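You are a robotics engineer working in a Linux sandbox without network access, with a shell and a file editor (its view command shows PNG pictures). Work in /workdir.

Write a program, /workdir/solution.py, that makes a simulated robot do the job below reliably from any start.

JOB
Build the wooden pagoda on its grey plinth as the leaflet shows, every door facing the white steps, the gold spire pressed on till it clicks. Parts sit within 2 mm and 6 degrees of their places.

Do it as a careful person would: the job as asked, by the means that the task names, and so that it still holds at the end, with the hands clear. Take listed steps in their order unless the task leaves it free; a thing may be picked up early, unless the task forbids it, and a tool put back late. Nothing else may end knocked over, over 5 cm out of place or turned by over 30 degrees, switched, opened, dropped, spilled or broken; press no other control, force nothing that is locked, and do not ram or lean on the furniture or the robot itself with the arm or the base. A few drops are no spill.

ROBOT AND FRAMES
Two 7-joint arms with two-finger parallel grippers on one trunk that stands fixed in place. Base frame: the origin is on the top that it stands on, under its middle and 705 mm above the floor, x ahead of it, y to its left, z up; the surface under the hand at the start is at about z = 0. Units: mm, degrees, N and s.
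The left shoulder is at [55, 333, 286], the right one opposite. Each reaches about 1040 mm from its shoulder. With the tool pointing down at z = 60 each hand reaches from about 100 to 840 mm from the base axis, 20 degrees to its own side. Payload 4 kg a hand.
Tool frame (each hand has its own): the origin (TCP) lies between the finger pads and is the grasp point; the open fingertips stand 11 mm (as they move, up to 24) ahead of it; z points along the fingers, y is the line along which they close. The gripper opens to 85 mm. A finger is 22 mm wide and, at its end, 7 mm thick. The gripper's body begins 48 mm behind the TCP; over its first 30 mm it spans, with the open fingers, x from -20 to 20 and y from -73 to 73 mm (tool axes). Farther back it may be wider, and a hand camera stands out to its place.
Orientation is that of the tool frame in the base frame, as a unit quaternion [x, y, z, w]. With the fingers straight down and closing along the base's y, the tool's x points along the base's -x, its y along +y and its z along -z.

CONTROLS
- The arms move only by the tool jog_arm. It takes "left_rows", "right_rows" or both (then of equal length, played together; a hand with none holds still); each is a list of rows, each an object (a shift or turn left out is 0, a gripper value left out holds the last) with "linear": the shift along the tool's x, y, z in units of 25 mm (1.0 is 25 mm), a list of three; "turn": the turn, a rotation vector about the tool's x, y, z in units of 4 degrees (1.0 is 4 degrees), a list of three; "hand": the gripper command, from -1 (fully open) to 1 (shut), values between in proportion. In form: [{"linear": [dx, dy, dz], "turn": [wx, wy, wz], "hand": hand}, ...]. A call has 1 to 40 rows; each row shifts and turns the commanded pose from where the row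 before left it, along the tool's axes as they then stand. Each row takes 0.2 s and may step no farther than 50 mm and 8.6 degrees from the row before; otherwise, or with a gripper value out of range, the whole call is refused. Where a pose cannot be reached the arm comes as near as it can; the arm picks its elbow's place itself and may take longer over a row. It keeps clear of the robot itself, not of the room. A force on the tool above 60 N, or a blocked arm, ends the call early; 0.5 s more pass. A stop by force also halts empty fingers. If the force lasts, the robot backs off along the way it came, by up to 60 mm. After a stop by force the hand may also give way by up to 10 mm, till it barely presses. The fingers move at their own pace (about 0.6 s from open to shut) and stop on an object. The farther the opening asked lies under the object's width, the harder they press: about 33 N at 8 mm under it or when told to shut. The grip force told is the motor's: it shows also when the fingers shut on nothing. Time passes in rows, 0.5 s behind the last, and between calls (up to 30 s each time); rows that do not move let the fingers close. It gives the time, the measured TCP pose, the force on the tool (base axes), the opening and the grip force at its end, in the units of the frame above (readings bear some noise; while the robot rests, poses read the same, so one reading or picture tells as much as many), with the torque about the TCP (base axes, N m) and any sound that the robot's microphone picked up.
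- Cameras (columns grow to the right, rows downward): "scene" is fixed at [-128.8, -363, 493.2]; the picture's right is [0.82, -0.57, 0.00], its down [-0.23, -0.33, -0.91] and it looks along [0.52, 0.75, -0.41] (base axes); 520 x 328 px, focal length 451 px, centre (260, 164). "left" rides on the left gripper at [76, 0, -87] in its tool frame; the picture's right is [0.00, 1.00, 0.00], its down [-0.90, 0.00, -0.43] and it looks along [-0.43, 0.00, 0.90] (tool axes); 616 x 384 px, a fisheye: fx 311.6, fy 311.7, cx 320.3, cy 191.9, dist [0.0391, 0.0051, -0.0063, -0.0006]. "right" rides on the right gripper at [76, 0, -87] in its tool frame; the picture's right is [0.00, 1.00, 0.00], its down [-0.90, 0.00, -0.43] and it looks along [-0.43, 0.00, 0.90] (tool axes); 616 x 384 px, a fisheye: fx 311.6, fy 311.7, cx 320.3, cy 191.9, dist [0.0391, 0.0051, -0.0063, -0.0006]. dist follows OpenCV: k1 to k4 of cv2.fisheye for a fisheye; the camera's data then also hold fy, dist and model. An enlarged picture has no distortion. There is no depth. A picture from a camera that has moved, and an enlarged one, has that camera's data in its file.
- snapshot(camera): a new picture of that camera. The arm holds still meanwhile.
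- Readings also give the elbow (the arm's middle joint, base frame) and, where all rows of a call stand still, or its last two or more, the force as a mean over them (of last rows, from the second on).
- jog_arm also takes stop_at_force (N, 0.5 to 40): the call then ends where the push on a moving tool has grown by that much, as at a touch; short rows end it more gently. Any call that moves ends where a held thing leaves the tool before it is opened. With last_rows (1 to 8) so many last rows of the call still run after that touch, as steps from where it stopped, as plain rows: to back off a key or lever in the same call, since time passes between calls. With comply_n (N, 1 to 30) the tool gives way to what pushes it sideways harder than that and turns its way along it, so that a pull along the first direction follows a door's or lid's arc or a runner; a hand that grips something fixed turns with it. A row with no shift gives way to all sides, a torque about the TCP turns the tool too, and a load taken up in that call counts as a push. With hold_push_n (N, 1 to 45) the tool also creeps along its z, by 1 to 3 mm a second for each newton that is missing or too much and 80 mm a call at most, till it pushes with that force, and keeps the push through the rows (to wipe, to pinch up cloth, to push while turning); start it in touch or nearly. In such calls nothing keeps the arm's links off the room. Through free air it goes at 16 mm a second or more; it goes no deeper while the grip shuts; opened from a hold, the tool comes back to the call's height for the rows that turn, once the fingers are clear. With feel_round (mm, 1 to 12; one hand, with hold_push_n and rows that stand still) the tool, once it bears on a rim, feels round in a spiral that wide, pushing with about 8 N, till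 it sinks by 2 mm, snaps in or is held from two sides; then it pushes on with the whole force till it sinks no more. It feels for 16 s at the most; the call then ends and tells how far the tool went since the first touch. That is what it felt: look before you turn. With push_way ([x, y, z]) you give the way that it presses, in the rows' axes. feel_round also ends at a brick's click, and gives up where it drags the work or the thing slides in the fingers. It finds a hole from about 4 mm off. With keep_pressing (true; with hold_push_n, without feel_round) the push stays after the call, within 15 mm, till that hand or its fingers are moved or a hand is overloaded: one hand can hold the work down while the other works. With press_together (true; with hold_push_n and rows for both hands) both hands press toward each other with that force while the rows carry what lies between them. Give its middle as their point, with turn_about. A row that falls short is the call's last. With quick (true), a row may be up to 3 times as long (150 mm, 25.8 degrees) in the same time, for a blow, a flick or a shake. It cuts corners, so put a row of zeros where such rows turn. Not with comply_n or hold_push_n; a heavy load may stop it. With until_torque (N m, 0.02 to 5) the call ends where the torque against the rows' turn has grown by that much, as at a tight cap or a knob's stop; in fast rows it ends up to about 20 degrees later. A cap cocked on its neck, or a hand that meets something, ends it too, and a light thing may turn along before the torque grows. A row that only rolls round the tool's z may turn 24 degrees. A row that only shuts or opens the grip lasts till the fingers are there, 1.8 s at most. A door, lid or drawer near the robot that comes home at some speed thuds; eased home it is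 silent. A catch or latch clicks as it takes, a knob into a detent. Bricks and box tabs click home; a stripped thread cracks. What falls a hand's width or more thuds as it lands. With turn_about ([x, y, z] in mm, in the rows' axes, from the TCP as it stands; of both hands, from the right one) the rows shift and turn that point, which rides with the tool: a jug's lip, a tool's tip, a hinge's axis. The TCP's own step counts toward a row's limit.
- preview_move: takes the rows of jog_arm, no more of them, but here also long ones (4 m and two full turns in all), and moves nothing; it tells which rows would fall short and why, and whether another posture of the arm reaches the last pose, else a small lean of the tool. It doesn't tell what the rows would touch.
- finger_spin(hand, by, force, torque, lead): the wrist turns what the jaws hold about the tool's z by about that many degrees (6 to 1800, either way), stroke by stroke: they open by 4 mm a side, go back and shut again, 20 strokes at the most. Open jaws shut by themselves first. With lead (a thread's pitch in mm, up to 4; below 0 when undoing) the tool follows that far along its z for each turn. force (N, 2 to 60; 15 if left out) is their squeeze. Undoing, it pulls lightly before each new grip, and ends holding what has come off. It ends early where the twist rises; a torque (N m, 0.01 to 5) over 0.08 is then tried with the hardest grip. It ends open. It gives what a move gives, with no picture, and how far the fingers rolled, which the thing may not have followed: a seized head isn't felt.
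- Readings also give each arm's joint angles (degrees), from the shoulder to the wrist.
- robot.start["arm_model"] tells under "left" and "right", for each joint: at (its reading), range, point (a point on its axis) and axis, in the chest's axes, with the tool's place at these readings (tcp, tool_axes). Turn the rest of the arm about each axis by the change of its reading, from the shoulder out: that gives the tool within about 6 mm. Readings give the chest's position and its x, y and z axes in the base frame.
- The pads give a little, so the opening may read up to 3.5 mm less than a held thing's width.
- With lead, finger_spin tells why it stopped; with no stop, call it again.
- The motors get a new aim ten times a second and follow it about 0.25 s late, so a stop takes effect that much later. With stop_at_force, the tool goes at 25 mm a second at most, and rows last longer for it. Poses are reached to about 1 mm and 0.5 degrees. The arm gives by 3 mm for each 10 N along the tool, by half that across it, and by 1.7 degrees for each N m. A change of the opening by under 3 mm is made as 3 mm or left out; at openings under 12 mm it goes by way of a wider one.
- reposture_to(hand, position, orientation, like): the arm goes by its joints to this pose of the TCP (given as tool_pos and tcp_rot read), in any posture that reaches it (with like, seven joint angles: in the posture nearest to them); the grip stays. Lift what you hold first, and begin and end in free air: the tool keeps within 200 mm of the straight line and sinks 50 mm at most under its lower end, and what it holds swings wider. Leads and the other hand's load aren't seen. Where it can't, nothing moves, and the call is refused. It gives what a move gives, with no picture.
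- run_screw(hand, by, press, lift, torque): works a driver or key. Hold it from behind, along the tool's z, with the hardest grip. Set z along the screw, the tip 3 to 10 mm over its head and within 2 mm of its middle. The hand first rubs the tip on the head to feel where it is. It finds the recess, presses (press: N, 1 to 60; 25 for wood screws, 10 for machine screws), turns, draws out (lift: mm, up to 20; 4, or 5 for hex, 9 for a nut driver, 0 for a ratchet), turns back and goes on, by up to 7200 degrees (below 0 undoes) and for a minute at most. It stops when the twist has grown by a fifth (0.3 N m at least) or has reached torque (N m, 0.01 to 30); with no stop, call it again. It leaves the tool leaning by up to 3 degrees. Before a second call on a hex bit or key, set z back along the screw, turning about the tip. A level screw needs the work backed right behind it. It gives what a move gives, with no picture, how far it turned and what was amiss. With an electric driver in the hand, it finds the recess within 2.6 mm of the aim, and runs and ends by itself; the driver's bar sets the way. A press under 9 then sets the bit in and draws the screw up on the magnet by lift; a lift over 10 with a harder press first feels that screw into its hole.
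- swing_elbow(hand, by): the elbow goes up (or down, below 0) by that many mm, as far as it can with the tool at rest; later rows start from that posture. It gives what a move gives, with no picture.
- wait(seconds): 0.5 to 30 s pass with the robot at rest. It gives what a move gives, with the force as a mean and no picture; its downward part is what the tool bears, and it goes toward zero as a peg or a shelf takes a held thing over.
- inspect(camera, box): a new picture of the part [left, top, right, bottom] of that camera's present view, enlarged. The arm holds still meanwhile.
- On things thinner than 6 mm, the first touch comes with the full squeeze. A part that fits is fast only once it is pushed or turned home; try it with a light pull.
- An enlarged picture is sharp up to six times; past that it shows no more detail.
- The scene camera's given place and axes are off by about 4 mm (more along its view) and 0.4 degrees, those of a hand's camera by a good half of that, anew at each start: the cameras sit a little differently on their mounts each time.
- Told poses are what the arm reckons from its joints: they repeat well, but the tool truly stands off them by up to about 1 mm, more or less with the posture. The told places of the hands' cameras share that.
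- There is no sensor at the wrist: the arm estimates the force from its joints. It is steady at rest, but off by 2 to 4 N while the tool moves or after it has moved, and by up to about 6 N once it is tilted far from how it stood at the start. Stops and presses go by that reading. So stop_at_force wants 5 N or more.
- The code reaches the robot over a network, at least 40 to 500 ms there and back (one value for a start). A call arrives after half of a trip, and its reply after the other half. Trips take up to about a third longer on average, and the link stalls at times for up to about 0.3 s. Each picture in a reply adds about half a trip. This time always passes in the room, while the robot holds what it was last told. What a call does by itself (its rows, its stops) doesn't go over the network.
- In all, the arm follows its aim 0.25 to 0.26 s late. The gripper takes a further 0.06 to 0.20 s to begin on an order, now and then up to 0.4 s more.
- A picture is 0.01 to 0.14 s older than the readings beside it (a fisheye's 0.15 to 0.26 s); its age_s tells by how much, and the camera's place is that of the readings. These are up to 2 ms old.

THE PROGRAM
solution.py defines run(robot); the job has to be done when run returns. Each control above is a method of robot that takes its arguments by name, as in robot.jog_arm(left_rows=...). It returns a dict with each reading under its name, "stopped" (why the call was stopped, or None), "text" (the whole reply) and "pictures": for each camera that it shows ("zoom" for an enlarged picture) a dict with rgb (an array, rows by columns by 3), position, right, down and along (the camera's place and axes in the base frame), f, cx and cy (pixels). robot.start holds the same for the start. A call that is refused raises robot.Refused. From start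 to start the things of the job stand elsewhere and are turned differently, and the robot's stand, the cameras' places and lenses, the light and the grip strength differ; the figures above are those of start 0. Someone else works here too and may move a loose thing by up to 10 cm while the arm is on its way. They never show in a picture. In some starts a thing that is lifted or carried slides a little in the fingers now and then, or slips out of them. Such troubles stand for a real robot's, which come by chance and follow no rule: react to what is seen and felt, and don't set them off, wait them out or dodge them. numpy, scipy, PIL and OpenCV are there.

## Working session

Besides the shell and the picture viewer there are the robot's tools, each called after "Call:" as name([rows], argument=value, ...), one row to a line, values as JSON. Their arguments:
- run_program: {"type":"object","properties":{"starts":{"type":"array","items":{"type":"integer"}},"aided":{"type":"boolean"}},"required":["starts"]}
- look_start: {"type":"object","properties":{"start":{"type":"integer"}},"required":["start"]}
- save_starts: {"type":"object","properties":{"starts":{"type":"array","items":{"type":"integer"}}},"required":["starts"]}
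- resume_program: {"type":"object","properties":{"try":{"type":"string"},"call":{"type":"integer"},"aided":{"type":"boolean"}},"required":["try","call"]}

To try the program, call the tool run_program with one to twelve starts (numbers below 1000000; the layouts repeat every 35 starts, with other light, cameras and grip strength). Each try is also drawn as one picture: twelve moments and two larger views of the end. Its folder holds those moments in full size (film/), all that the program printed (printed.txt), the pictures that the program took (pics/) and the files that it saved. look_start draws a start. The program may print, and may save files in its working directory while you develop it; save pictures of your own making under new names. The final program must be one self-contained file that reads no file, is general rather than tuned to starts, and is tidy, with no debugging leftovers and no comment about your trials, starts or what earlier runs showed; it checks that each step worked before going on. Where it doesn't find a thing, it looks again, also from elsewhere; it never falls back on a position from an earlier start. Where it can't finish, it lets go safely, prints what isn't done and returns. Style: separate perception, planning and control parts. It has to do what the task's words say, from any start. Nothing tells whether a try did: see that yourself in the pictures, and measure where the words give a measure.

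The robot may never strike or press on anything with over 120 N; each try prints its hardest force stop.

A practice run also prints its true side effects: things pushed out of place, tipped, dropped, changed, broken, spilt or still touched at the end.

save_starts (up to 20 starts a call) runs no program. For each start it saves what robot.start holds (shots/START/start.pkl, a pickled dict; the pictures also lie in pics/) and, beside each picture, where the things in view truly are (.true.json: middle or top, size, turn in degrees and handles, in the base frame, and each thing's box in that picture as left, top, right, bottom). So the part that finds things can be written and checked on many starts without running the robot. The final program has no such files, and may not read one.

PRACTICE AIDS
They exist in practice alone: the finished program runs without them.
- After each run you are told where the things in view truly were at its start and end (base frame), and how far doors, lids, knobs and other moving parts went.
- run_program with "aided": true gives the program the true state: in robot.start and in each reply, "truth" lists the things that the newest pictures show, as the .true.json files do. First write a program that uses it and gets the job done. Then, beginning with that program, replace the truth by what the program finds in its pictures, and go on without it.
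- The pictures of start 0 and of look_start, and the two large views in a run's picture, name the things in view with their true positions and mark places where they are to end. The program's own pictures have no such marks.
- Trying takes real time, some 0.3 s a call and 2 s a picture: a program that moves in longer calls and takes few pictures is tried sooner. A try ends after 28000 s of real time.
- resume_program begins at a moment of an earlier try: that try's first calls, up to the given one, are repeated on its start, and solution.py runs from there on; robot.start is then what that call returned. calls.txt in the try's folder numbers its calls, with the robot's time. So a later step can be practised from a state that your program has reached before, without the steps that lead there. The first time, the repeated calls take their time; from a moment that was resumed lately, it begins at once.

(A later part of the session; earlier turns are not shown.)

```bash
cd /workdir && cat src/c0_picture.py src/c1_fit.py src/c2_find.py
```

```text
# ======================================================================
# Perception
# ======================================================================
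def ramp(values, zero, one):
    return np.clip((values - zero) / (one - zero), 0, 1)


class Picture:
    """A picture with its camera; `white` is the colour that a neutral grey has in it."""

    def __init__(self, data, white=(1, 1, 1)):
        self.rgb = np.asarray(data["rgb"]).astype(np.float32) * np.float32(np.mean(white) / np.array(white))
        self.height, self.width = self.rgb.shape[:2]
        axes = np.array([data["right"], data["down"], data["along"]], float).T
        self.axes = Rotation.from_matrix(axes).as_matrix()
        self.eye = np.array(data["position"], float)
        self.focal = np.array([data["f"], data.get("fy", data["f"])], float)
        self.centre = np.array([data["cx"], data["cy"]], float) - 0.5
        self.fisheye = np.array(data["dist"], float) if data.get("model") == "fisheye" else None

    @property
    def pose(self):
        return pose(self.eye, self.axes)

    def colours(self):
        """How surely each pixel has each of the kit's colours, from 0 to 1."""
        r, g, b = np.log(cv2.GaussianBlur(self.rgb, (0, 0), 1.2) + 2).transpose(2, 0, 1)
        warm, yellow = r - g, g - b
        return {"red": ramp(warm, 0.30, 0.45) * ramp(yellow, 0.80, 0.60),
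                "green": ramp(warm, -0.06, -0.20) * ramp(yellow, 0.03, 0.15),
                "gold": ramp(yellow, 0.50, 0.66) * ramp(warm, -0.08, 0.02) * ramp(warm, 0.70, 0.55),
                "grey": ramp(yellow, 0.27, 0.17) * ramp(np.abs(warm), 0.22, 0.13)}

    def _bent(self, angle):
        return angle * (1 + sum(k * angle ** (2 * i + 2) for i, k in enumerate(self.fisheye)))

    def project(self, points):
        c = (np.asarray(points, float) - self.eye) @ self.axes
        if self.fisheye is None:
            flat = c[..., :2] / np.maximum(c[..., 2:], 1e-3)
        else:
            r = np.maximum(np.linalg.norm(c[..., :2], axis=-1, keepdims=True), 1e-9)
            flat = c[..., :2] / r * self._bent(np.minimum(np.arctan2(r, c[..., 2:]), 1.5))
        return flat * self.focal + self.centre

    def rays(self, pixels):
        flat = (np.asarray(pixels, float) - self.centre) / self.focal
        if self.fisheye is not None:
            r = np.maximum(np.linalg.norm(flat, axis=-1, keepdims=True), 1e-9)
            angles = np.linspace(0, 1.4, 200)
            flat = flat / r * np.tan(np.interp(r, self._bent(angles), angles))
        return unit(np.concatenate([flat, np.ones_like(flat[..., :1])], -1) @ self.axes.T)

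    def on_level(self, pixels, z):
        """Where the pixels' rays meet the level plane at height z."""
        rays = self.rays(pixels)
        return self.eye + rays * (z - self.eye[2]) / np.minimum(rays[..., 2:], -1e-3)

    def inside(self, pixels, border=1.0):
        limit = np.array([self.width, self.height]) - 1 - border
        return ((pixels >= border) & (pixels <= limit)).all(-1)

    def scale(self, point):
        """Pixels per millimetre at a point."""
        offset = np.asarray(point) - self.eye
        return self.focal[0] / (np.linalg.norm(offset) if self.fisheye is not None else abs(offset @ self.axes[:, 2]))


def sample(image, pixels):
    """The image's values at fractional pixels of any array shape."""
    flat = np.asarray(pixels, np.float32).reshape(-1, 2)
    rows = -(-len(flat) // 1024)
    grid = np.resize(flat, (rows, 1024, 2)) if len(flat) else np.zeros((1, 1, 2), np.float32)
    values = cv2.remap(image, grid, None, cv2.INTER_LINEAR, borderMode=cv2.BORDER_REPLICATE)
    return values.reshape(-1, *image.shape[2:])[:len(flat)].reshape(*np.shape(pixels)[:-1], *image.shape[2:])


def contrast_image(rgb, blur):
    """Two colour channels and a weaker brightness channel, evened out for shade."""
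    image = cv2.GaussianBlur(rgb.astype(np.float32), (0, 0), blur)
    level = cv2.blur(image.mean(2), (41, 41))[..., None] + 8
    mix = np.array([[1, -1, 0], [0.5, 0.5, -1], [0.2, 0.2, 0.2]], np.float32)
    return image @ mix.T / level


@dataclass
class Fit:
    pose: np.ndarray
    agreement: float    # share of the outline that lies on edges of the picture
    coverage: float     # share of the outline that the picture shows


def visible_outline(picture, solids, T, covers, extras, spacing):
    """Outline points in view, their outward directions in the picture, and their share of all."""
    eye = apply(inverse(T), picture.eye)
    parts = [solid.outline(eye, spacing) for solid in solids]
    middles = np.vstack([np.tile(solid.middle, (len(p), 1)) for solid, (p, _) in zip(solids, parts)])
    local, directions = (np.vstack(column) for column in zip(*parts))
    own = ~hidden(eye, local, [(solids, np.eye(4))]) & ~hidden(eye, local, [(extras, np.eye(4))], 0.5)
    points = apply(T, local[own])
    pixels = picture.project(points)
    along = unit(picture.project(apply(T, local[own] + 0.2 * directions[own])) - pixels)
    normals = along[:, ::-1] * [1, -1]
    normals *= np.sign(((pixels - picture.project(apply(T, middles[own]))) * normals).sum(1))[:, None]
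    shown = picture.inside(pixels, 4) & ~hidden(picture.eye, points, covers, 1.0)
    return points[shown], normals[shown], shown.mean() if len(shown) else 0.0


def edge_offsets(image, pixels, normals, reach, stride):
    """How far along each normal the best edge lies, in pixels, and its strength."""
    steps = np.arange(-np.ceil(reach / stride) - 2, np.ceil(reach / stride) + 3) * stride
    tangents = normals[:, ::-1] * [1, -1]
    grid = pixels[:, None] + steps[:, None] * normals[:, None]
    profile = sum(sample(image, grid + k * stride * tangents[:, None]) for k in (-2, 0, 2)) / 3
    slope = np.linalg.norm(profile[:, 2:] - profile[:, :-2], axis=-1)
    before, here, after = slope[:, :-2], slope[:, 1:-1], slope[:, 2:]
    peaks = np.where((here >= before) & (here > after), here, 0)
    best = (peaks * np.exp(-0.5 * (steps[2:-2] / reach) ** 2)).argmax(1)
    a, b, c = (v[np.arange(len(best)), best] for v in (before, here, after))
    fraction = np.clip(0.5 * (a - c) / np.minimum(a - 2 * b + c, -1e-9), -0.5, 0.5)
    return steps[2:-2][best] + fraction * stride, peaks[np.arange(len(best)), best]


def fit_edges(picture, solids, guess, doubt, covers=(), extras=(), reach=4.0):
    """Move a model from the guess till its outline lies on the picture's edges.

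    `doubt` holds how far the guess may be off: three shifts (mm) and three turns
    (degrees) in the base's axes. `reach` is the first search distance in mm.
    """
    pivot = np.mean([solid.middle for solid in solids], 0)
    centre = apply(guess, pivot)
    scale = picture.scale(centre)
    size = np.ptp(np.vstack([solid.corners for solid in solids]), axis=0).max()
    stiffness = np.diag(1 / np.maximum(doubt, 1e-3) ** 2)
    change, T, agreement, coverage = np.zeros(6), guess, 0.0, 0.0
    finest = max(0.6, 2.0 / scale)
    for search in np.geomspace(max(reach, finest), finest, 4):
        stride = max(1.0, search * scale / 8)
        image = contrast_image(picture.rgb, stride)
        for _ in range(3):
            points, normals, coverage = visible_outline(picture, solids, T, covers, extras, size / 45)
            if len(points) < 12:
                return Fit(guess, 0.0, coverage)
            pixels = picture.project(points)
            offsets, strength = edge_offsets(image, pixels, normals, search * scale, stride)
            offsets, trust = offsets / scale, np.clip(strength / 0.12, 0, 1) * (strength > 0.02)
            arms = points - centre - change[:3]
            motions = [np.tile(e, (len(arms), 1)) for e in np.eye(3)] + [np.cross(e, arms) * np.pi / 180 for e in np.eye(3)]
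            J = np.stack([((picture.project(points + 0.1 * m) - pixels) * normals).sum(1) for m in motions], 1) / (0.1 * scale)
            step = np.zeros(6)
            for _ in range(5):
                weights = trust / (1 + ((offsets - J @ step) / (0.35 * search)) ** 2) ** 2 * (12 / len(points)) / (0.2 * search) ** 2
                step = np.linalg.solve(J.T @ (J * weights[:, None]) + stiffness, J.T @ (weights * offsets) - stiffness @ change)
            change += step
            R = turned(change[3:]) @ guess[:3, :3]
            T = pose(centre + change[:3] - R @ pivot, R)
            agreement = np.mean((np.abs(offsets - J @ step) < 0.75 * finest) & (strength > 0.03))
    return Fit(T, agreement, coverage)


@functools.cache
def skin_of(part):
    """Surface points of a part, and which of them have its main colour."""
    spacing = part.width / 10
    skins = [solid.skin(spacing)[0] for solid in part.solids]
    own = (part.colour, "white")
    return np.vstack(skins), np.concatenate([np.full(len(p), s.colour in own) for s, p in zip(part.solids, skins)])


def colour_pattern(part, T, eye):
    """Points that should show the part's colour, and points on and around it that should not."""
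    eye = apply(inverse(T), eye)
    points, coloured = skin_of(part)
    seen = ~hidden(eye, points, [(part.solids + part.extras, np.eye(4))])
    rims = []
    for solid in part.solids:
        rim, directions = solid.outline(eye, part.width / 12)
        across = unit(np.cross(directions, rim - eye))
        rims.append(rim + across * np.sign((across * (rim - solid.middle)).sum(1))[:, None] * (1.5 + 0.03 * part.width))
    rim = np.vstack(rims)
    rim = rim[~hidden(eye, eye + 2 * (rim - eye), [(part.solids, np.eye(4))], 1.0)]
    return apply(T, points[seen & coloured]), apply(T, np.vstack([points[seen & ~coloured], rim]))


def colour_scores(picture, part, T, shifts, covers=()):
    """How well the part's colour pattern matches at each shift of its pose; 1 is perfect."""
    means = []
    for points in colour_pattern(part, T, picture.eye):
        points = points[~hidden(picture.eye, points, covers, 1.0)]
        pixels = picture.project(points + np.reshape(shifts, (-1, 1, 3)))
        shown = picture.inside(pixels)
        means.append((sample(picture.colours[part.colour], pixels) * shown).sum(1) / np.maximum(shown.sum(1), 0.5 * len(points) + 1))
    return means[0] - means[1]


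def match_colour(picture, part, guess, radius, yaws=(0,), covers=()):
    """The best score and pose among level shifts and turns of the guess."""
    step = max(1.0, part.width / 20, radius / 12)
    line = np.arange(-np.ceil(radius / step), np.ceil(radius / step) + 1) * step
    shifts = np.array([(x, y, 0) for x in line for y in line])
    middle, best = apply(guess, part.middle), (-1.0, guess)
    for yaw in yaws:
        T = upright(middle, yaw) @ upright(-middle) @ guess
        scores = colour_scores(picture, part, T, shifts, covers) - 0.01 * np.linalg.norm(shifts, axis=1) / max(radius, 1)
        best = max(best, (scores.max(), shifted(T, shifts[scores.argmax()])), key=lambda found: found[0])
    return best


def all_yaws(part, T):
    """The turns about the vertical that give a part in this pose a new look."""
    period = part.period if tilt_of(T) < 5 else 360
    return np.arange(0, max(period, 1), 10)


def colour_patches(picture, part, floor):
    """Middles and half sizes of the patches that could be the part."""
    mask = (picture.colours[part.colour] > 0.5).astype(np.uint8)
    ahead = picture.on_level(np.array([picture.width, picture.height]) / 2, floor)
    gap = np.ones((2 * int(picture.scale(ahead) * (2.5 if part.extras else 0)) + 1,) * 2, np.uint8)
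    speck = np.ones((2 * int(picture.scale(ahead) * part.width / 12) + 1,) * 2, np.uint8)
    mask = cv2.morphologyEx(cv2.morphologyEx(mask, cv2.MORPH_CLOSE, gap), cv2.MORPH_OPEN, speck)
    for contour in cv2.findContours(mask, cv2.RETR_LIST, cv2.CHAIN_APPROX_SIMPLE)[0]:
        ground = picture.on_level(cv2.convexHull(contour)[:, 0], floor + part.height / 3)
        area = cv2.contourArea(ground[:, :2].astype(np.float32)) if len(ground) > 2 else 0
        if 0.4 < area / part.width ** 2 < 6:
            yield (ground.min(0) + ground.max(0)) / 2, np.ptp(ground, axis=0).max() / 2


def candidates(picture, part, stances, covers=()):
    """Scores and rough poses of what looks like the part, for each way that it may lie."""
    for middle, half in colour_patches(picture, part, TRAY_FLOOR / 2):
        for stance in stances:
            guess = shifted(stance, (middle - apply(stance, part.middle)) * [1, 1, 0])
            radius = 8 + max(0, half - part.width / 2) * 0.7
            score, T = match_colour(picture, part, guess, radius, all_yaws(part, stance), covers)
            if score > 0.45:
                yield score, T


@dataclass
class Sighting:
    pose: np.ndarray
    colour: float
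    agreement: float
    coverage: float

    @property
    def quality(self):
        return self.colour + self.agreement

    @property
    def good(self):
        return self.colour > 0.55 and self.agreement > 0.55 and self.quality > 1.3 and self.coverage > 0.4


def measure(picture, part, guess, doubt, covers=(), reach=4.0):
    """Fit the part's outline near the guess and judge the result."""
    fit = fit_edges(picture, part.solids, guess, doubt, covers, part.extras, reach)
    return Sighting(fit.pose, colour_scores(picture, part, fit.pose, np.zeros(3), covers)[0], fit.agreement, fit.coverage)


def wall_kinds(picture, part, T, covers=()):
    """'door', 'window' or None for a storey's front, right, back and left wall."""
    kinds = []
    for yaw in (0, 90, 180, 270):
        wall = T @ upright((0, 0, 0), yaw) @ pose((0, -part.width / 2, 0))

        def patch(xs, zs):
            return apply(wall, [(x * part.width, 0, z) for x in xs for z in zs])

        across = np.linspace(-0.1, 0.1, 9)
        patches = patch(across, (4, 5.5, 7)), patch(across, np.linspace(14, 21, 8)), patch((-0.38, 0.38), np.linspace(6, 26, 8))
        points = np.vstack(patches)
        facing = unit(picture.eye - wall[:3, 3]) @ -wall[:3, 1]
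        if facing < 0.17 or hidden(picture.eye, points, covers, 1.0).any() or not picture.inside(picture.project(points)).all():
            kinds.append(None)
            continue
        foot, middle, side = (np.log(sample(picture.rgb, picture.project(p)).mean(0) + 2) for p in patches)
        foot, middle = foot - side, middle - side
        if foot[0] < -0.25 and middle[0] < -0.25:
            kinds.append("door")
        elif foot[0] > -0.2 and middle[1] > 0.3 and middle[0] > -0.05:
            kinds.append("window")
        else:
            kinds.append(None)
    return kinds


def read_fingers(picture, tool, opening):
    """From the open pads: the camera's misplacement (tool axes) and the colour of grey."""
    fit = max((fit_edges(picture, pads(opening), tool @ pose((0, 0, depth)), [4, 4, 4, 0, 0, 0]) for depth in (-4, 0, 4)),
              key=lambda found: found.agreement)
    tip = fingertip(opening)
    sides = [(10.8, s * (opening / 2 + y), tip - back) for s in (-1, 1) for y in (3.5, 4.5, 5.5) for back in range(7, 33)]
    white = sample(picture.rgb, picture.project(apply(fit.pose, sides))).mean(0)
    return fit.agreement, -apply(inverse(tool), fit.pose[:3, 3]), white
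```

```bash
cd /workdir && cat src/d_kinematics.py dev.py exp_common.py t4.py; cat solution.py
```

```text
class Kinematics:
    """One arm's chain of joints; the upper arm's roll selects the posture."""

    def __init__(self, model, chest):
        self.points = apply(chest, model["point"])
        self.axes = unit(np.array(model["axis"]) @ chest[:3, :3].T)
        self.tool = chest @ pose(model["tcp"], Rotation.from_matrix(np.array(model["tool_axes"]).T).as_matrix())
        self.low, self.high = np.array(model["range"], float).T
        for j, angle in enumerate(model["at"]):
            R = spin(self.axes[j], -angle)
            undo = pose(self.points[j] - R @ self.points[j], R)
            self.points[j + 1:] = apply(undo, self.points[j + 1:])
            self.axes[j + 1:] = self.axes[j + 1:] @ R.T
            self.tool = undo @ self.tool
        self.shoulder = self._foot(0, self.points[1])
        self.wrist = self._foot(4, self.points[5])

    def _foot(self, j, point):
        return self.points[j] + self.axes[j] * ((point - self.points[j]) @ self.axes[j])

    def forward(self, q):
        """Joint points (n, 7, 3) and tool poses (n, 4, 4) for joint angles (n, 7)."""
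        q = np.atleast_2d(q)
        T = np.tile(np.eye(4), (len(q), 1, 1))
        points = np.empty((len(q), 7, 3))
        for j in range(7):
            points[:, j] = T[:, :3, :3] @ self.points[j] + T[:, :3, 3]
            step = np.tile(np.eye(4), (len(q), 1, 1))
            step[:, :3, :3] = spin(self.axes[j], q[:, j])
            step[:, :3, 3] = self.points[j] - step[:, :3, :3] @ self.points[j]
            T = T @ step
        return points, T @ self.tool

    @staticmethod
    def _angle(axis, a, b):
        a, b = (v - (v @ axis)[..., None] * axis for v in (a, b))
        return np.degrees(np.arctan2(np.cross(a, b) @ axis, (a * b).sum(-1)))

    def _angle_pair(self, j, a, b, side):
        """Angles of the square joints j and j + 1 that carry vector a to vector b."""
        first, second = self.axes[j], self.axes[j + 1]
        u, v = b @ first, a @ second
        w = side * np.sqrt((b * b).sum(-1) - u * u - v * v)
        between = u[..., None] * first + v[..., None] * second + w[..., None] * np.cross(first, second)
        return self._angle(first, between, b), self._angle(second, a, between)

    def solve(self, tools, roll=0.0):
        """Elbow-up joint angles (n, 7) for tool poses (n, 4, 4); NaN out of reach."""
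        tools = np.asarray(tools).reshape(-1, 4, 4)
        A, P = self.axes, self.points
        q = np.zeros((len(tools), 7))
        q[:, 2] = roll
        reach = tools[:, :3, :3] @ apply(inverse(self.tool), self.wrist) + tools[:, :3, 3] - self.shoulder
        upper = spin(A[2], -q[:, 2]) @ (self.shoulder - P[2]) + P[2] - P[3]
        fore = self.wrist - P[3]
        with np.errstate(invalid="ignore"):
            aside = (upper - fore) @ A[3]
            a, b = (np.sqrt((v * v).sum(-1) - (v @ A[3]) ** 2) for v in (upper, fore))
            inner = np.arccos((a * a + b * b + aside ** 2 - (reach ** 2).sum(-1)) / (2 * a * b))
            q[:, 3] = wrap(self._angle(A[3], fore, upper) - np.degrees(inner))
            bent = spin(A[3], q[:, 3]) @ fore + P[3] - P[2]
            rolled = (spin(A[2], q[:, 2]) @ bent[..., None])[..., 0] + P[2] - self.shoulder
            q[:, 0], q[:, 1] = self._angle_pair(0, rolled, reach, np.sign(np.cross(A[0], A[1])[0]))
            arm = spin(A[0], q[:, 0]) @ spin(A[1], q[:, 1]) @ spin(A[2], q[:, 2]) @ spin(A[3], q[:, 3])
            rest = arm.transpose(0, 2, 1) @ tools[:, :3, :3] @ self.tool[:3, :3].T
            side = np.sign(np.cross(A[4], A[5])[0] * A[6][2])
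            q[:, 4], q[:, 5] = self._angle_pair(4, np.tile(A[6], (len(q), 1)), rest @ A[6], side)
            last = (spin(A[4], q[:, 4]) @ spin(A[5], q[:, 5])).transpose(0, 2, 1) @ rest
            q[:, 6] = self._angle(A[6], A[5], last @ A[5])
        return q

    def slack(self, q):
        """Degrees left to the nearest joint limit; negative out of reach."""
        return np.nan_to_num(np.minimum(q - self.low, self.high - q).min(-1), nan=-99.0)
import json, glob, pickle, os, sys
exec(''.join(open(f).read() for f in sorted(glob.glob('/workdir/src/[a-e]*.py'))))
np.set_printoptions(precision=2,suppress=True,linewidth=170)
def load(path, white=(1,1,1)):
    d=json.load(open(path[:-4]+'.json')); d['rgb']=cv2.imread(path)[:,:,::-1].copy(); return Picture(d,white)
def tname(p): return 'pagoda '+p.name if ' ' not in p.name else p.name.replace(' ',' pagoda ')
def tpose(p,t):
    T=upright([*t['centre'][:2],t['foot_top_z'][0]],t['yaw'])
    return T@pose((0,4.5,0)) if p is PLINTH else T
def tool_of(pic):
    A=np.array([[0,1,0],[-0.9026,0,-0.4305],[-0.4305,0,0.9026]]).T
    R=pic.axes@A.T
    return pose(pic.eye-R@[76,0,-87],R)
def overlay(pic,bodies,covers=(),k=1,gain=None):
    im=pic.rgb[:,:,::-1].astype(float); im=np.clip(im*(gain or 110/im.mean()),0,255).astype(np.uint8)
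    im=cv2.resize(im,None,fx=k,fy=k,interpolation=cv2.INTER_CUBIC)
    for solids,T in bodies:
        P,N,_=visible_outline(pic,solids,T,covers,(),1.0)
        for u,v in pic.project(P): cv2.circle(im,(int(round((u+.5)*k-.5)),int(round((v+.5)*k-.5))),0,(255,255,0),1)
    return im
def tile(ims,cols,name,sc=1):
    ims=[cv2.resize(i,None,fx=sc,fy=sc,interpolation=cv2.INTER_AREA) if sc!=1 else i for i in ims]
    h=max(i.shape[0] for i in ims); w=max(i.shape[1] for i in ims)
    ims=[cv2.copyMakeBorder(i,0,h-i.shape[0],0,w-i.shape[1],0) for i in ims]
    while len(ims)%cols: ims.append(np.zeros_like(ims[0]))
    cv2.imwrite(name,np.vstack([np.hstack(ims[k:k+cols]) for k in range(0,len(ims),cols)]))
SURV=sorted(glob.glob('/workdir/runs/00[89]_start*'))
def survey_zooms(d):
    tr=json.load(open(d+'/truth.json')); names=sorted(n for n in tr if 'pagoda' in n)
    for k,n in enumerate(names):
        p=[q for q in KIT if tname(q)==n][0]
        yield p,load(sorted(glob.glob(d+'/pics/*zoom.png'))[6+k]),tpose(p,tr[n])
def calib(path):
    pic=load(path); return read_fingers(pic,tool_of(pic),85.2)
def loadc(path,cal):
    pic=load(path,cal[2]); pic.eye=pic.eye+tool_of(pic)[:3,:3]@cal[1]; return pic


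class X:
    def __init__(s, robot):
        s.r=robot; s.st=robot.start
        ch=pose(s.st['chest position'],np.array(s.st['chest axes']).T)
        am=robot.start['arm_model']
        s.K={h:Kinematics(am[h],ch) for h in ('left','right')}
    def T(s,h): return pose(s.st[h+'_tool_pos'],Rotation.from_quat(s.st[h+'_tcp_rot']).as_matrix())
    def show(s,h,tag,r):
        s.st=r; print(tag,h,r[h+'_tool_pos'],r[h+'_joint angles'],'F',r[h+'_ft_force'],'w',r[h+'_gripper_width'],r[h+'_gripper_force'],'t',r['clock'],r['stopped'],[ (k,r[k]) for k in r if 'sound' in k or 'heard' in k])
        return r
    def rep(s,h,T,roll=0):
        q=s.K[h].solve(T,roll)[0]
        print('  want',np.round(T[:3,3],1),np.round(q,1))
        try: r=s.r.reposture_to(hand=h,position=T[:3,3].tolist(),orientation=Rotation.from_matrix(T[:3,:3]).as_quat().tolist(),like=q.tolist())
        except s.r.Refused as e: print('REFUSED',e); return
        return s.show(h,'rep',r)
    def go(s,h,T,step=30,ang=8,hand=None,**kw):
        A=s.T(h); rv=turn_between(A,T); d=T[:3,3]-A[:3,3]
        n=int(max(1,np.ceil(np.linalg.norm(d)/step),np.ceil(np.linalg.norm(rv)/ang)))
        rows=[{'linear':((A[:3,:3]@turned(rv*k/n)).T@d/n/25).tolist(),'turn':(rv/n/4).tolist()} for k in range(n)]
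        if hand is not None:
            for r in rows: r['hand']=hand
        return s.show(h,'go',s.r.jog_arm(**{h+'_rows':rows},**kw))
    def grip(s,h,v): return s.show(h,'grip',s.r.jog_arm(**{h+'_rows':[{'hand':v}]}))
    def zoom(s,p,half=36):
        c=s.r.start['pictures']['scene']; d=np.array(p)-c['position']
        u=c['cx']+c['f']*(d@c['right'])/(d@c['along']); v=c['cy']+c['f']*(d@c['down'])/(d@c['along'])
        return s.r.inspect(camera='scene',box=[int(u-half*1.5),int(v-half),int(u+half*1.5),int(v+half)])
exec(open('dev.py').read())
import time
for d in SURV:
    z=sorted(glob.glob(d+'/pics/*zoom.png')); cal=[calib(z[2]),calib(z[5])]
    tr=json.load(open(d+'/truth.json')); names=sorted(n for n in tr if 'pagoda' in n)
    tiles=[loadc(z[k],cal[0]) for k in (0,1)]; t=time.time(); out=[]; out2=[]
    for p in KIT:
        Tt=tpose(p,tr[tname(p)]); c=[]
        for pic in tiles:
            c+=list(candidates(pic,p,[pose((0,0,0 if p is PLINTH else 6))],[(hand_solids(85),tool_of(pic))]))
        c.sort(key=lambda x:-x[0]); ok=[s for s,T in c if np.linalg.norm(T[:2,3]-Tt[:2,3])<15]; bad=[s for s,T in c if np.linalg.norm(T[:2,3]-Tt[:2,3])>=15]
        out.append(f"{p.name[0]}{p.kind[:2]} {max(ok,default=0):.2f}/{max(bad,default=0):.2f}")
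        pic=loadc(z[6+names.index(tname(p))],cal[0 if Tt[1,3]>0 else 1])
        s,T=match_colour(pic,p,Tt,14,np.arange(0,max(p.period,1),90) if p is PLINTH else (0,)); m=measure(pic,p,T,[8,8,2,0,0,5])
        out2.append(f"{p.name[0]}{p.kind[:2]} {m.colour:.2f},{m.agreement:.2f} {np.linalg.norm(m.pose[:2,3]-Tt[:2,3]):.0f}mm{wrap(yaw_of(m.pose)-yaw_of(Tt)):+.0f}"+(' '+''.join((k or '-')[0] for k in wall_kinds(pic,p,m.pose)) if p.kind=='storey' else ''))
    print(d[-7:],' '.join(out),round(time.time()-t,1)); print('    ','|'.join(out2))
import itertools
from dataclasses import dataclass, field

import cv2
import numpy as np
from scipy.optimize import least_squares
from scipy.spatial.transform import Rotation

# ======================================================================
# Geometry
# ======================================================================
UP = np.array([0.0, 0.0, 1.0])
POINTING_DOWN = np.diag([-1.0, 1.0, -1.0])


def unit(v):
    v = np.asarray(v, float)
    return v / np.maximum(np.linalg.norm(v, axis=-1, keepdims=True), 1e-12)


def wrap(degrees, period=360.0):
    return (degrees + period / 2) % period - period / 2


def spin(axis, degrees):
    """Rotation matrices about one axis, for one angle or an array of them."""
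    x, y, z = axis
    cross = np.array([[0, -z, y], [z, 0, -x], [-y, x, 0]], float)
    a = np.radians(degrees)[..., None, None]
    return np.eye(3) + np.sin(a) * cross + (1 - np.cos(a)) * (cross @ cross)


def pose(position=(0, 0, 0), rotation=np.eye(3)):
    T = np.eye(4)
    T[:3, :3], T[:3, 3] = rotation, position
    return T


def upright(position, yaw=0.0):
    return pose(position, spin(UP, yaw))


def inverse(T):
    return pose(-T[:3, :3].T @ T[:3, 3], T[:3, :3].T)


def apply(T, points):
    return np.asarray(points, float) @ T[:3, :3].T + T[:3, 3]


def shifted(T, shift):
    return pose(T[:3, 3] + shift, T[:3, :3])


def yaw_of(T):
    return np.degrees(np.arctan2(T[1, 0] - T[0, 1], T[0, 0] + T[1, 1]))


def tilt_of(T):
    return np.degrees(np.arccos(np.clip(T[2, 2], -1, 1)))


def turn_between(A, B):
    """Rotation vector in degrees that takes frame A to frame B, in A's axes."""
    return np.degrees(Rotation.from_matrix(A[:3, :3].T @ B[:3, :3]).as_rotvec())


def turned(degrees):
    return Rotation.from_rotvec(np.radians(degrees)).as_matrix()


def tool_axes(yaw, pitch=0.0):
    """Fingers down, turned about the vertical, then leant about the closing line."""
    return spin(UP, yaw) @ POINTING_DOWN @ spin((0, 1, 0), pitch)


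class Picture:
    """A picture with its camera; `shift` corrects the camera's told place."""

    def __init__(self, data, shift=(0, 0, 0)):
        self.rgb = np.asarray(data["rgb"])
        self.height, self.width = self.rgb.shape[:2]
        axes = np.array([data["right"], data["down"], data["along"]], float).T
        self.axes = Rotation.from_matrix(axes).as_matrix()
        self.eye = np.array(data["position"], float) + shift
        self.focal = np.array([data["f"], data.get("fy", data["f"])], float)
        self.centre = np.array([data["cx"], data["cy"]], float) - 0.5
        self.fisheye = np.array(data["dist"], float) if data.get("model") == "fisheye" else None

    def _bent(self, angle):
        return angle * (1 + sum(k * angle ** (2 * i + 2) for i, k in enumerate(self.fisheye)))

    def project(self, points):
        c = (np.asarray(points, float) - self.eye) @ self.axes
        if self.fisheye is None:
            flat = c[..., :2] / np.maximum(c[..., 2:], 1e-3)
        else:
            r = np.maximum(np.linalg.norm(c[..., :2], axis=-1, keepdims=True), 1e-9)
            flat = c[..., :2] / r * self._bent(np.minimum(np.arctan2(r, c[..., 2:]), 1.5))
        return flat * self.focal + self.centre

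    def rays(self, pixels):
        flat = (np.asarray(pixels, float) - self.centre) / self.focal
        if self.fisheye is not None:
            r = np.maximum(np.linalg.norm(flat, axis=-1, keepdims=True), 1e-9)
            angles = np.linspace(0, 1.4, 200)
            flat = flat / r * np.tan(np.interp(r, self._bent(angles), angles))
        return unit(np.concatenate([flat, np.ones_like(flat[..., :1])], -1) @ self.axes.T)

    def on_level(self, pixels, z):
        """Where the pixels' rays meet the level plane at height z."""
        rays = self.rays(pixels)
        return self.eye + rays * (z - self.eye[2]) / np.minimum(rays[..., 2:], -1e-3)

    def inside(self, pixels, border=1.0):
        limit = np.array([self.width, self.height]) - 1 - border
        return ((pixels >= border) & (pixels <= limit)).all(-1)

    def scale(self, point):
        """Pixels per millimetre at a point."""
        offset = np.asarray(point) - self.eye
        return self.focal[0] / (np.linalg.norm(offset) if self.fisheye is not None else abs(offset @ self.axes[:, 2]))


class Kinematics:
    """One arm's chain of joints; the upper arm's roll selects the posture."""

    def __init__(self, model, chest):
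        self.points = apply(chest, model["point"])
        self.axes = unit(np.array(model["axis"]) @ chest[:3, :3].T)
        self.tool = chest @ pose(model["tcp"], Rotation.from_matrix(np.array(model["tool_axes"]).T).as_matrix())
        self.low, self.high = np.array(model["range"], float).T
        for j, angle in enumerate(model["at"]):
            R = spin(self.axes[j], -angle)
            undo = pose(self.points[j] - R @ self.points[j], R)
            self.points[j + 1:] = apply(undo, self.points[j + 1:])
            self.axes[j + 1:] = self.axes[j + 1:] @ R.T
            self.tool = undo @ self.tool
        self.shoulder = self._foot(0, self.points[1])
        self.wrist = self._foot(4, self.points[5])

    def _foot(self, j, point):
        return self.points[j] + self.axes[j] * ((point - self.points[j]) @ self.axes[j])

    def forward(self, q):
        """Joint points (n, 7, 3) and tool poses (n, 4, 4) for joint angles (n, 7)."""
        q = np.atleast_2d(q)
        T = np.tile(np.eye(4), (len(q), 1, 1))
        points = np.empty((len(q), 7, 3))
        for j in range(7):
            points[:, j] = T[:, :3, :3] @ self.points[j] + T[:, :3, 3]
            step = np.tile(np.eye(4), (len(q), 1, 1))
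            step[:, :3, :3] = spin(self.axes[j], q[:, j])
            step[:, :3, 3] = self.points[j] - step[:, :3, :3] @ self.points[j]
            T = T @ step
        return points, T @ self.tool

    @staticmethod
    def _angle(axis, a, b):
        a, b = (v - (v @ axis)[..., None] * axis for v in (a, b))
        return np.degrees(np.arctan2(np.cross(a, b) @ axis, (a * b).sum(-1)))

    def _angle_pair(self, j, a, b, side):
        """Angles of the square joints j and j + 1 that carry vector a to vector b."""
        first, second = self.axes[j], self.axes[j + 1]
        u, v = b @ first, a @ second
        w = side * np.sqrt((b * b).sum(-1) - u * u - v * v)
        between = u[..., None] * first + v[..., None] * second + w[..., None] * np.cross(first, second)
        return self._angle(first, between, b), self._angle(second, a, between)

    def solve(self, tools, roll=0.0):
        """Elbow-up joint angles (n, 7) for tool poses (n, 4, 4); NaN out of reach."""
        tools = np.asarray(tools).reshape(-1, 4, 4)
        A, P = self.axes, self.points
        q = np.zeros((len(tools), 7))
        q[:, 2] = roll
        reach = tools[:, :3, :3] @ apply(inverse(self.tool), self.wrist) + tools[:, :3, 3] - self.shoulder
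        upper = spin(A[2], -q[:, 2]) @ (self.shoulder - P[2]) + P[2] - P[3]
        fore = self.wrist - P[3]
        with np.errstate(invalid="ignore"):
            aside = (upper - fore) @ A[3]
            a, b = (np.sqrt((v * v).sum(-1) - (v @ A[3]) ** 2) for v in (upper, fore))
            inner = np.arccos((a * a + b * b + aside ** 2 - (reach ** 2).sum(-1)) / (2 * a * b))
            q[:, 3] = wrap(self._angle(A[3], fore, upper) - np.degrees(inner))
            bent = spin(A[3], q[:, 3]) @ fore + P[3] - P[2]
            rolled = (spin(A[2], q[:, 2]) @ bent[..., None])[..., 0] + P[2] - self.shoulder
            q[:, 0], q[:, 1] = self._angle_pair(0, rolled, reach, np.sign(np.cross(A[0], A[1])[0]))
            arm = spin(A[0], q[:, 0]) @ spin(A[1], q[:, 1]) @ spin(A[2], q[:, 2]) @ spin(A[3], q[:, 3])
            rest = arm.transpose(0, 2, 1) @ tools[:, :3, :3] @ self.tool[:3, :3].T
            side = np.sign(np.cross(A[4], A[5])[0] * A[6][2])
            q[:, 4], q[:, 5] = self._angle_pair(4, np.tile(A[6], (len(q), 1)), rest @ A[6], side)
            last = (spin(A[4], q[:, 4]) @ spin(A[5], q[:, 5])).transpose(0, 2, 1) @ rest
            q[:, 6] = self._angle(A[6], A[5], last @ A[5])
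        return q

    def slack(self, q):
        """Degrees left to the nearest joint limit; negative out of reach."""
        return np.nan_to_num(np.minimum(q - self.low, self.high - q).min(-1), nan=-99.0)


class X:
    def __init__(s, robot):
        s.r=robot; s.st=robot.start
        ch=pose(s.st['chest position'],np.array(s.st['chest axes']).T)
        am=robot.start['arm_model']
        s.K={h:Kinematics(am[h],ch) for h in ('left','right')}
    def T(s,h): return pose(s.st[h+'_tool_pos'],Rotation.from_quat(s.st[h+'_tcp_rot']).as_matrix())
    def show(s,h,tag,r):
        s.st=r; print(tag,h,r[h+'_tool_pos'],r[h+'_joint angles'],'F',r[h+'_ft_force'],'w',r[h+'_gripper_width'],r[h+'_gripper_force'],'t',r['clock'],r['stopped'],[ (k,r[k]) for k in r if 'sound' in k or 'heard' in k])
        return r
    def rep(s,h,T,roll=0):
        q=s.K[h].solve(T,roll)[0]
        print('  want',np.round(T[:3,3],1),np.round(q,1))
        try: r=s.r.reposture_to(hand=h,position=T[:3,3].tolist(),orientation=Rotation.from_matrix(T[:3,:3]).as_quat().tolist(),like=q.tolist())
        except s.r.Refused as e: print('REFUSED',e); return
        return s.show(h,'rep',r)
    def go(s,h,T,step=30,ang=8,hand=None,**kw):
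        A=s.T(h); rv=turn_between(A,T); d=T[:3,3]-A[:3,3]
        n=int(max(1,np.ceil(np.linalg.norm(d)/step),np.ceil(np.linalg.norm(rv)/ang)))
        rows=[{'linear':((A[:3,:3]@turned(rv*k/n)).T@d/n/25).tolist(),'turn':(rv/n/4).tolist()} for k in range(n)]
        if hand is not None:
            for r in rows: r['hand']=hand
        return s.show(h,'go',s.r.jog_arm(**{h+'_rows':rows},**kw))
    def grip(s,h,v): return s.show(h,'grip',s.r.jog_arm(**{h+'_rows':[{'hand':v}]}))
    def zoom(s,p,half=36):
        c=s.r.start['pictures']['scene']; d=np.array(p)-c['position']
        u=c['cx']+c['f']*(d@c['right'])/(d@c['along']); v=c['cy']+c['f']*(d@c['down'])/(d@c['along'])
        return s.r.inspect(camera='scene',box=[int(u-half*1.5),int(v-half),int(u+half*1.5),int(v+half)])
def run(robot):
    x=X(robot)
    tr={t['name']:t for t in robot.start['truth']}
    for h,s in (('left',1),('right',-1)):
        x.rep(h,pose([330,300*s,565],tool_axes(180,12)))
    cams={}
    for h in ('left','right'):
        r=robot.snapshot(camera=h); cams[h]=Picture(r['pictures'][h]); tr.update({t['name']:t for t in r['truth']})
        for box in ([60,10,330,270],[310,10,580,270],[170,200,470,340]):
            r=robot.inspect(camera=h,box=box)
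    for n,t in sorted(tr.items()):
        if 'pagoda' in n:
            h='left' if t['centre'][1]>0 else 'right'
            c=cams[h]; u,v=c.project(t['centre']); k=max(50,t['size'][0]*0.85)*c.scale(t['centre'])
            r=robot.inspect(camera=h,box=[int(u-k),int(v-k),int(u+k),int(v+k)])
    import json; json.dump(tr,open('truth.json','w'))
```

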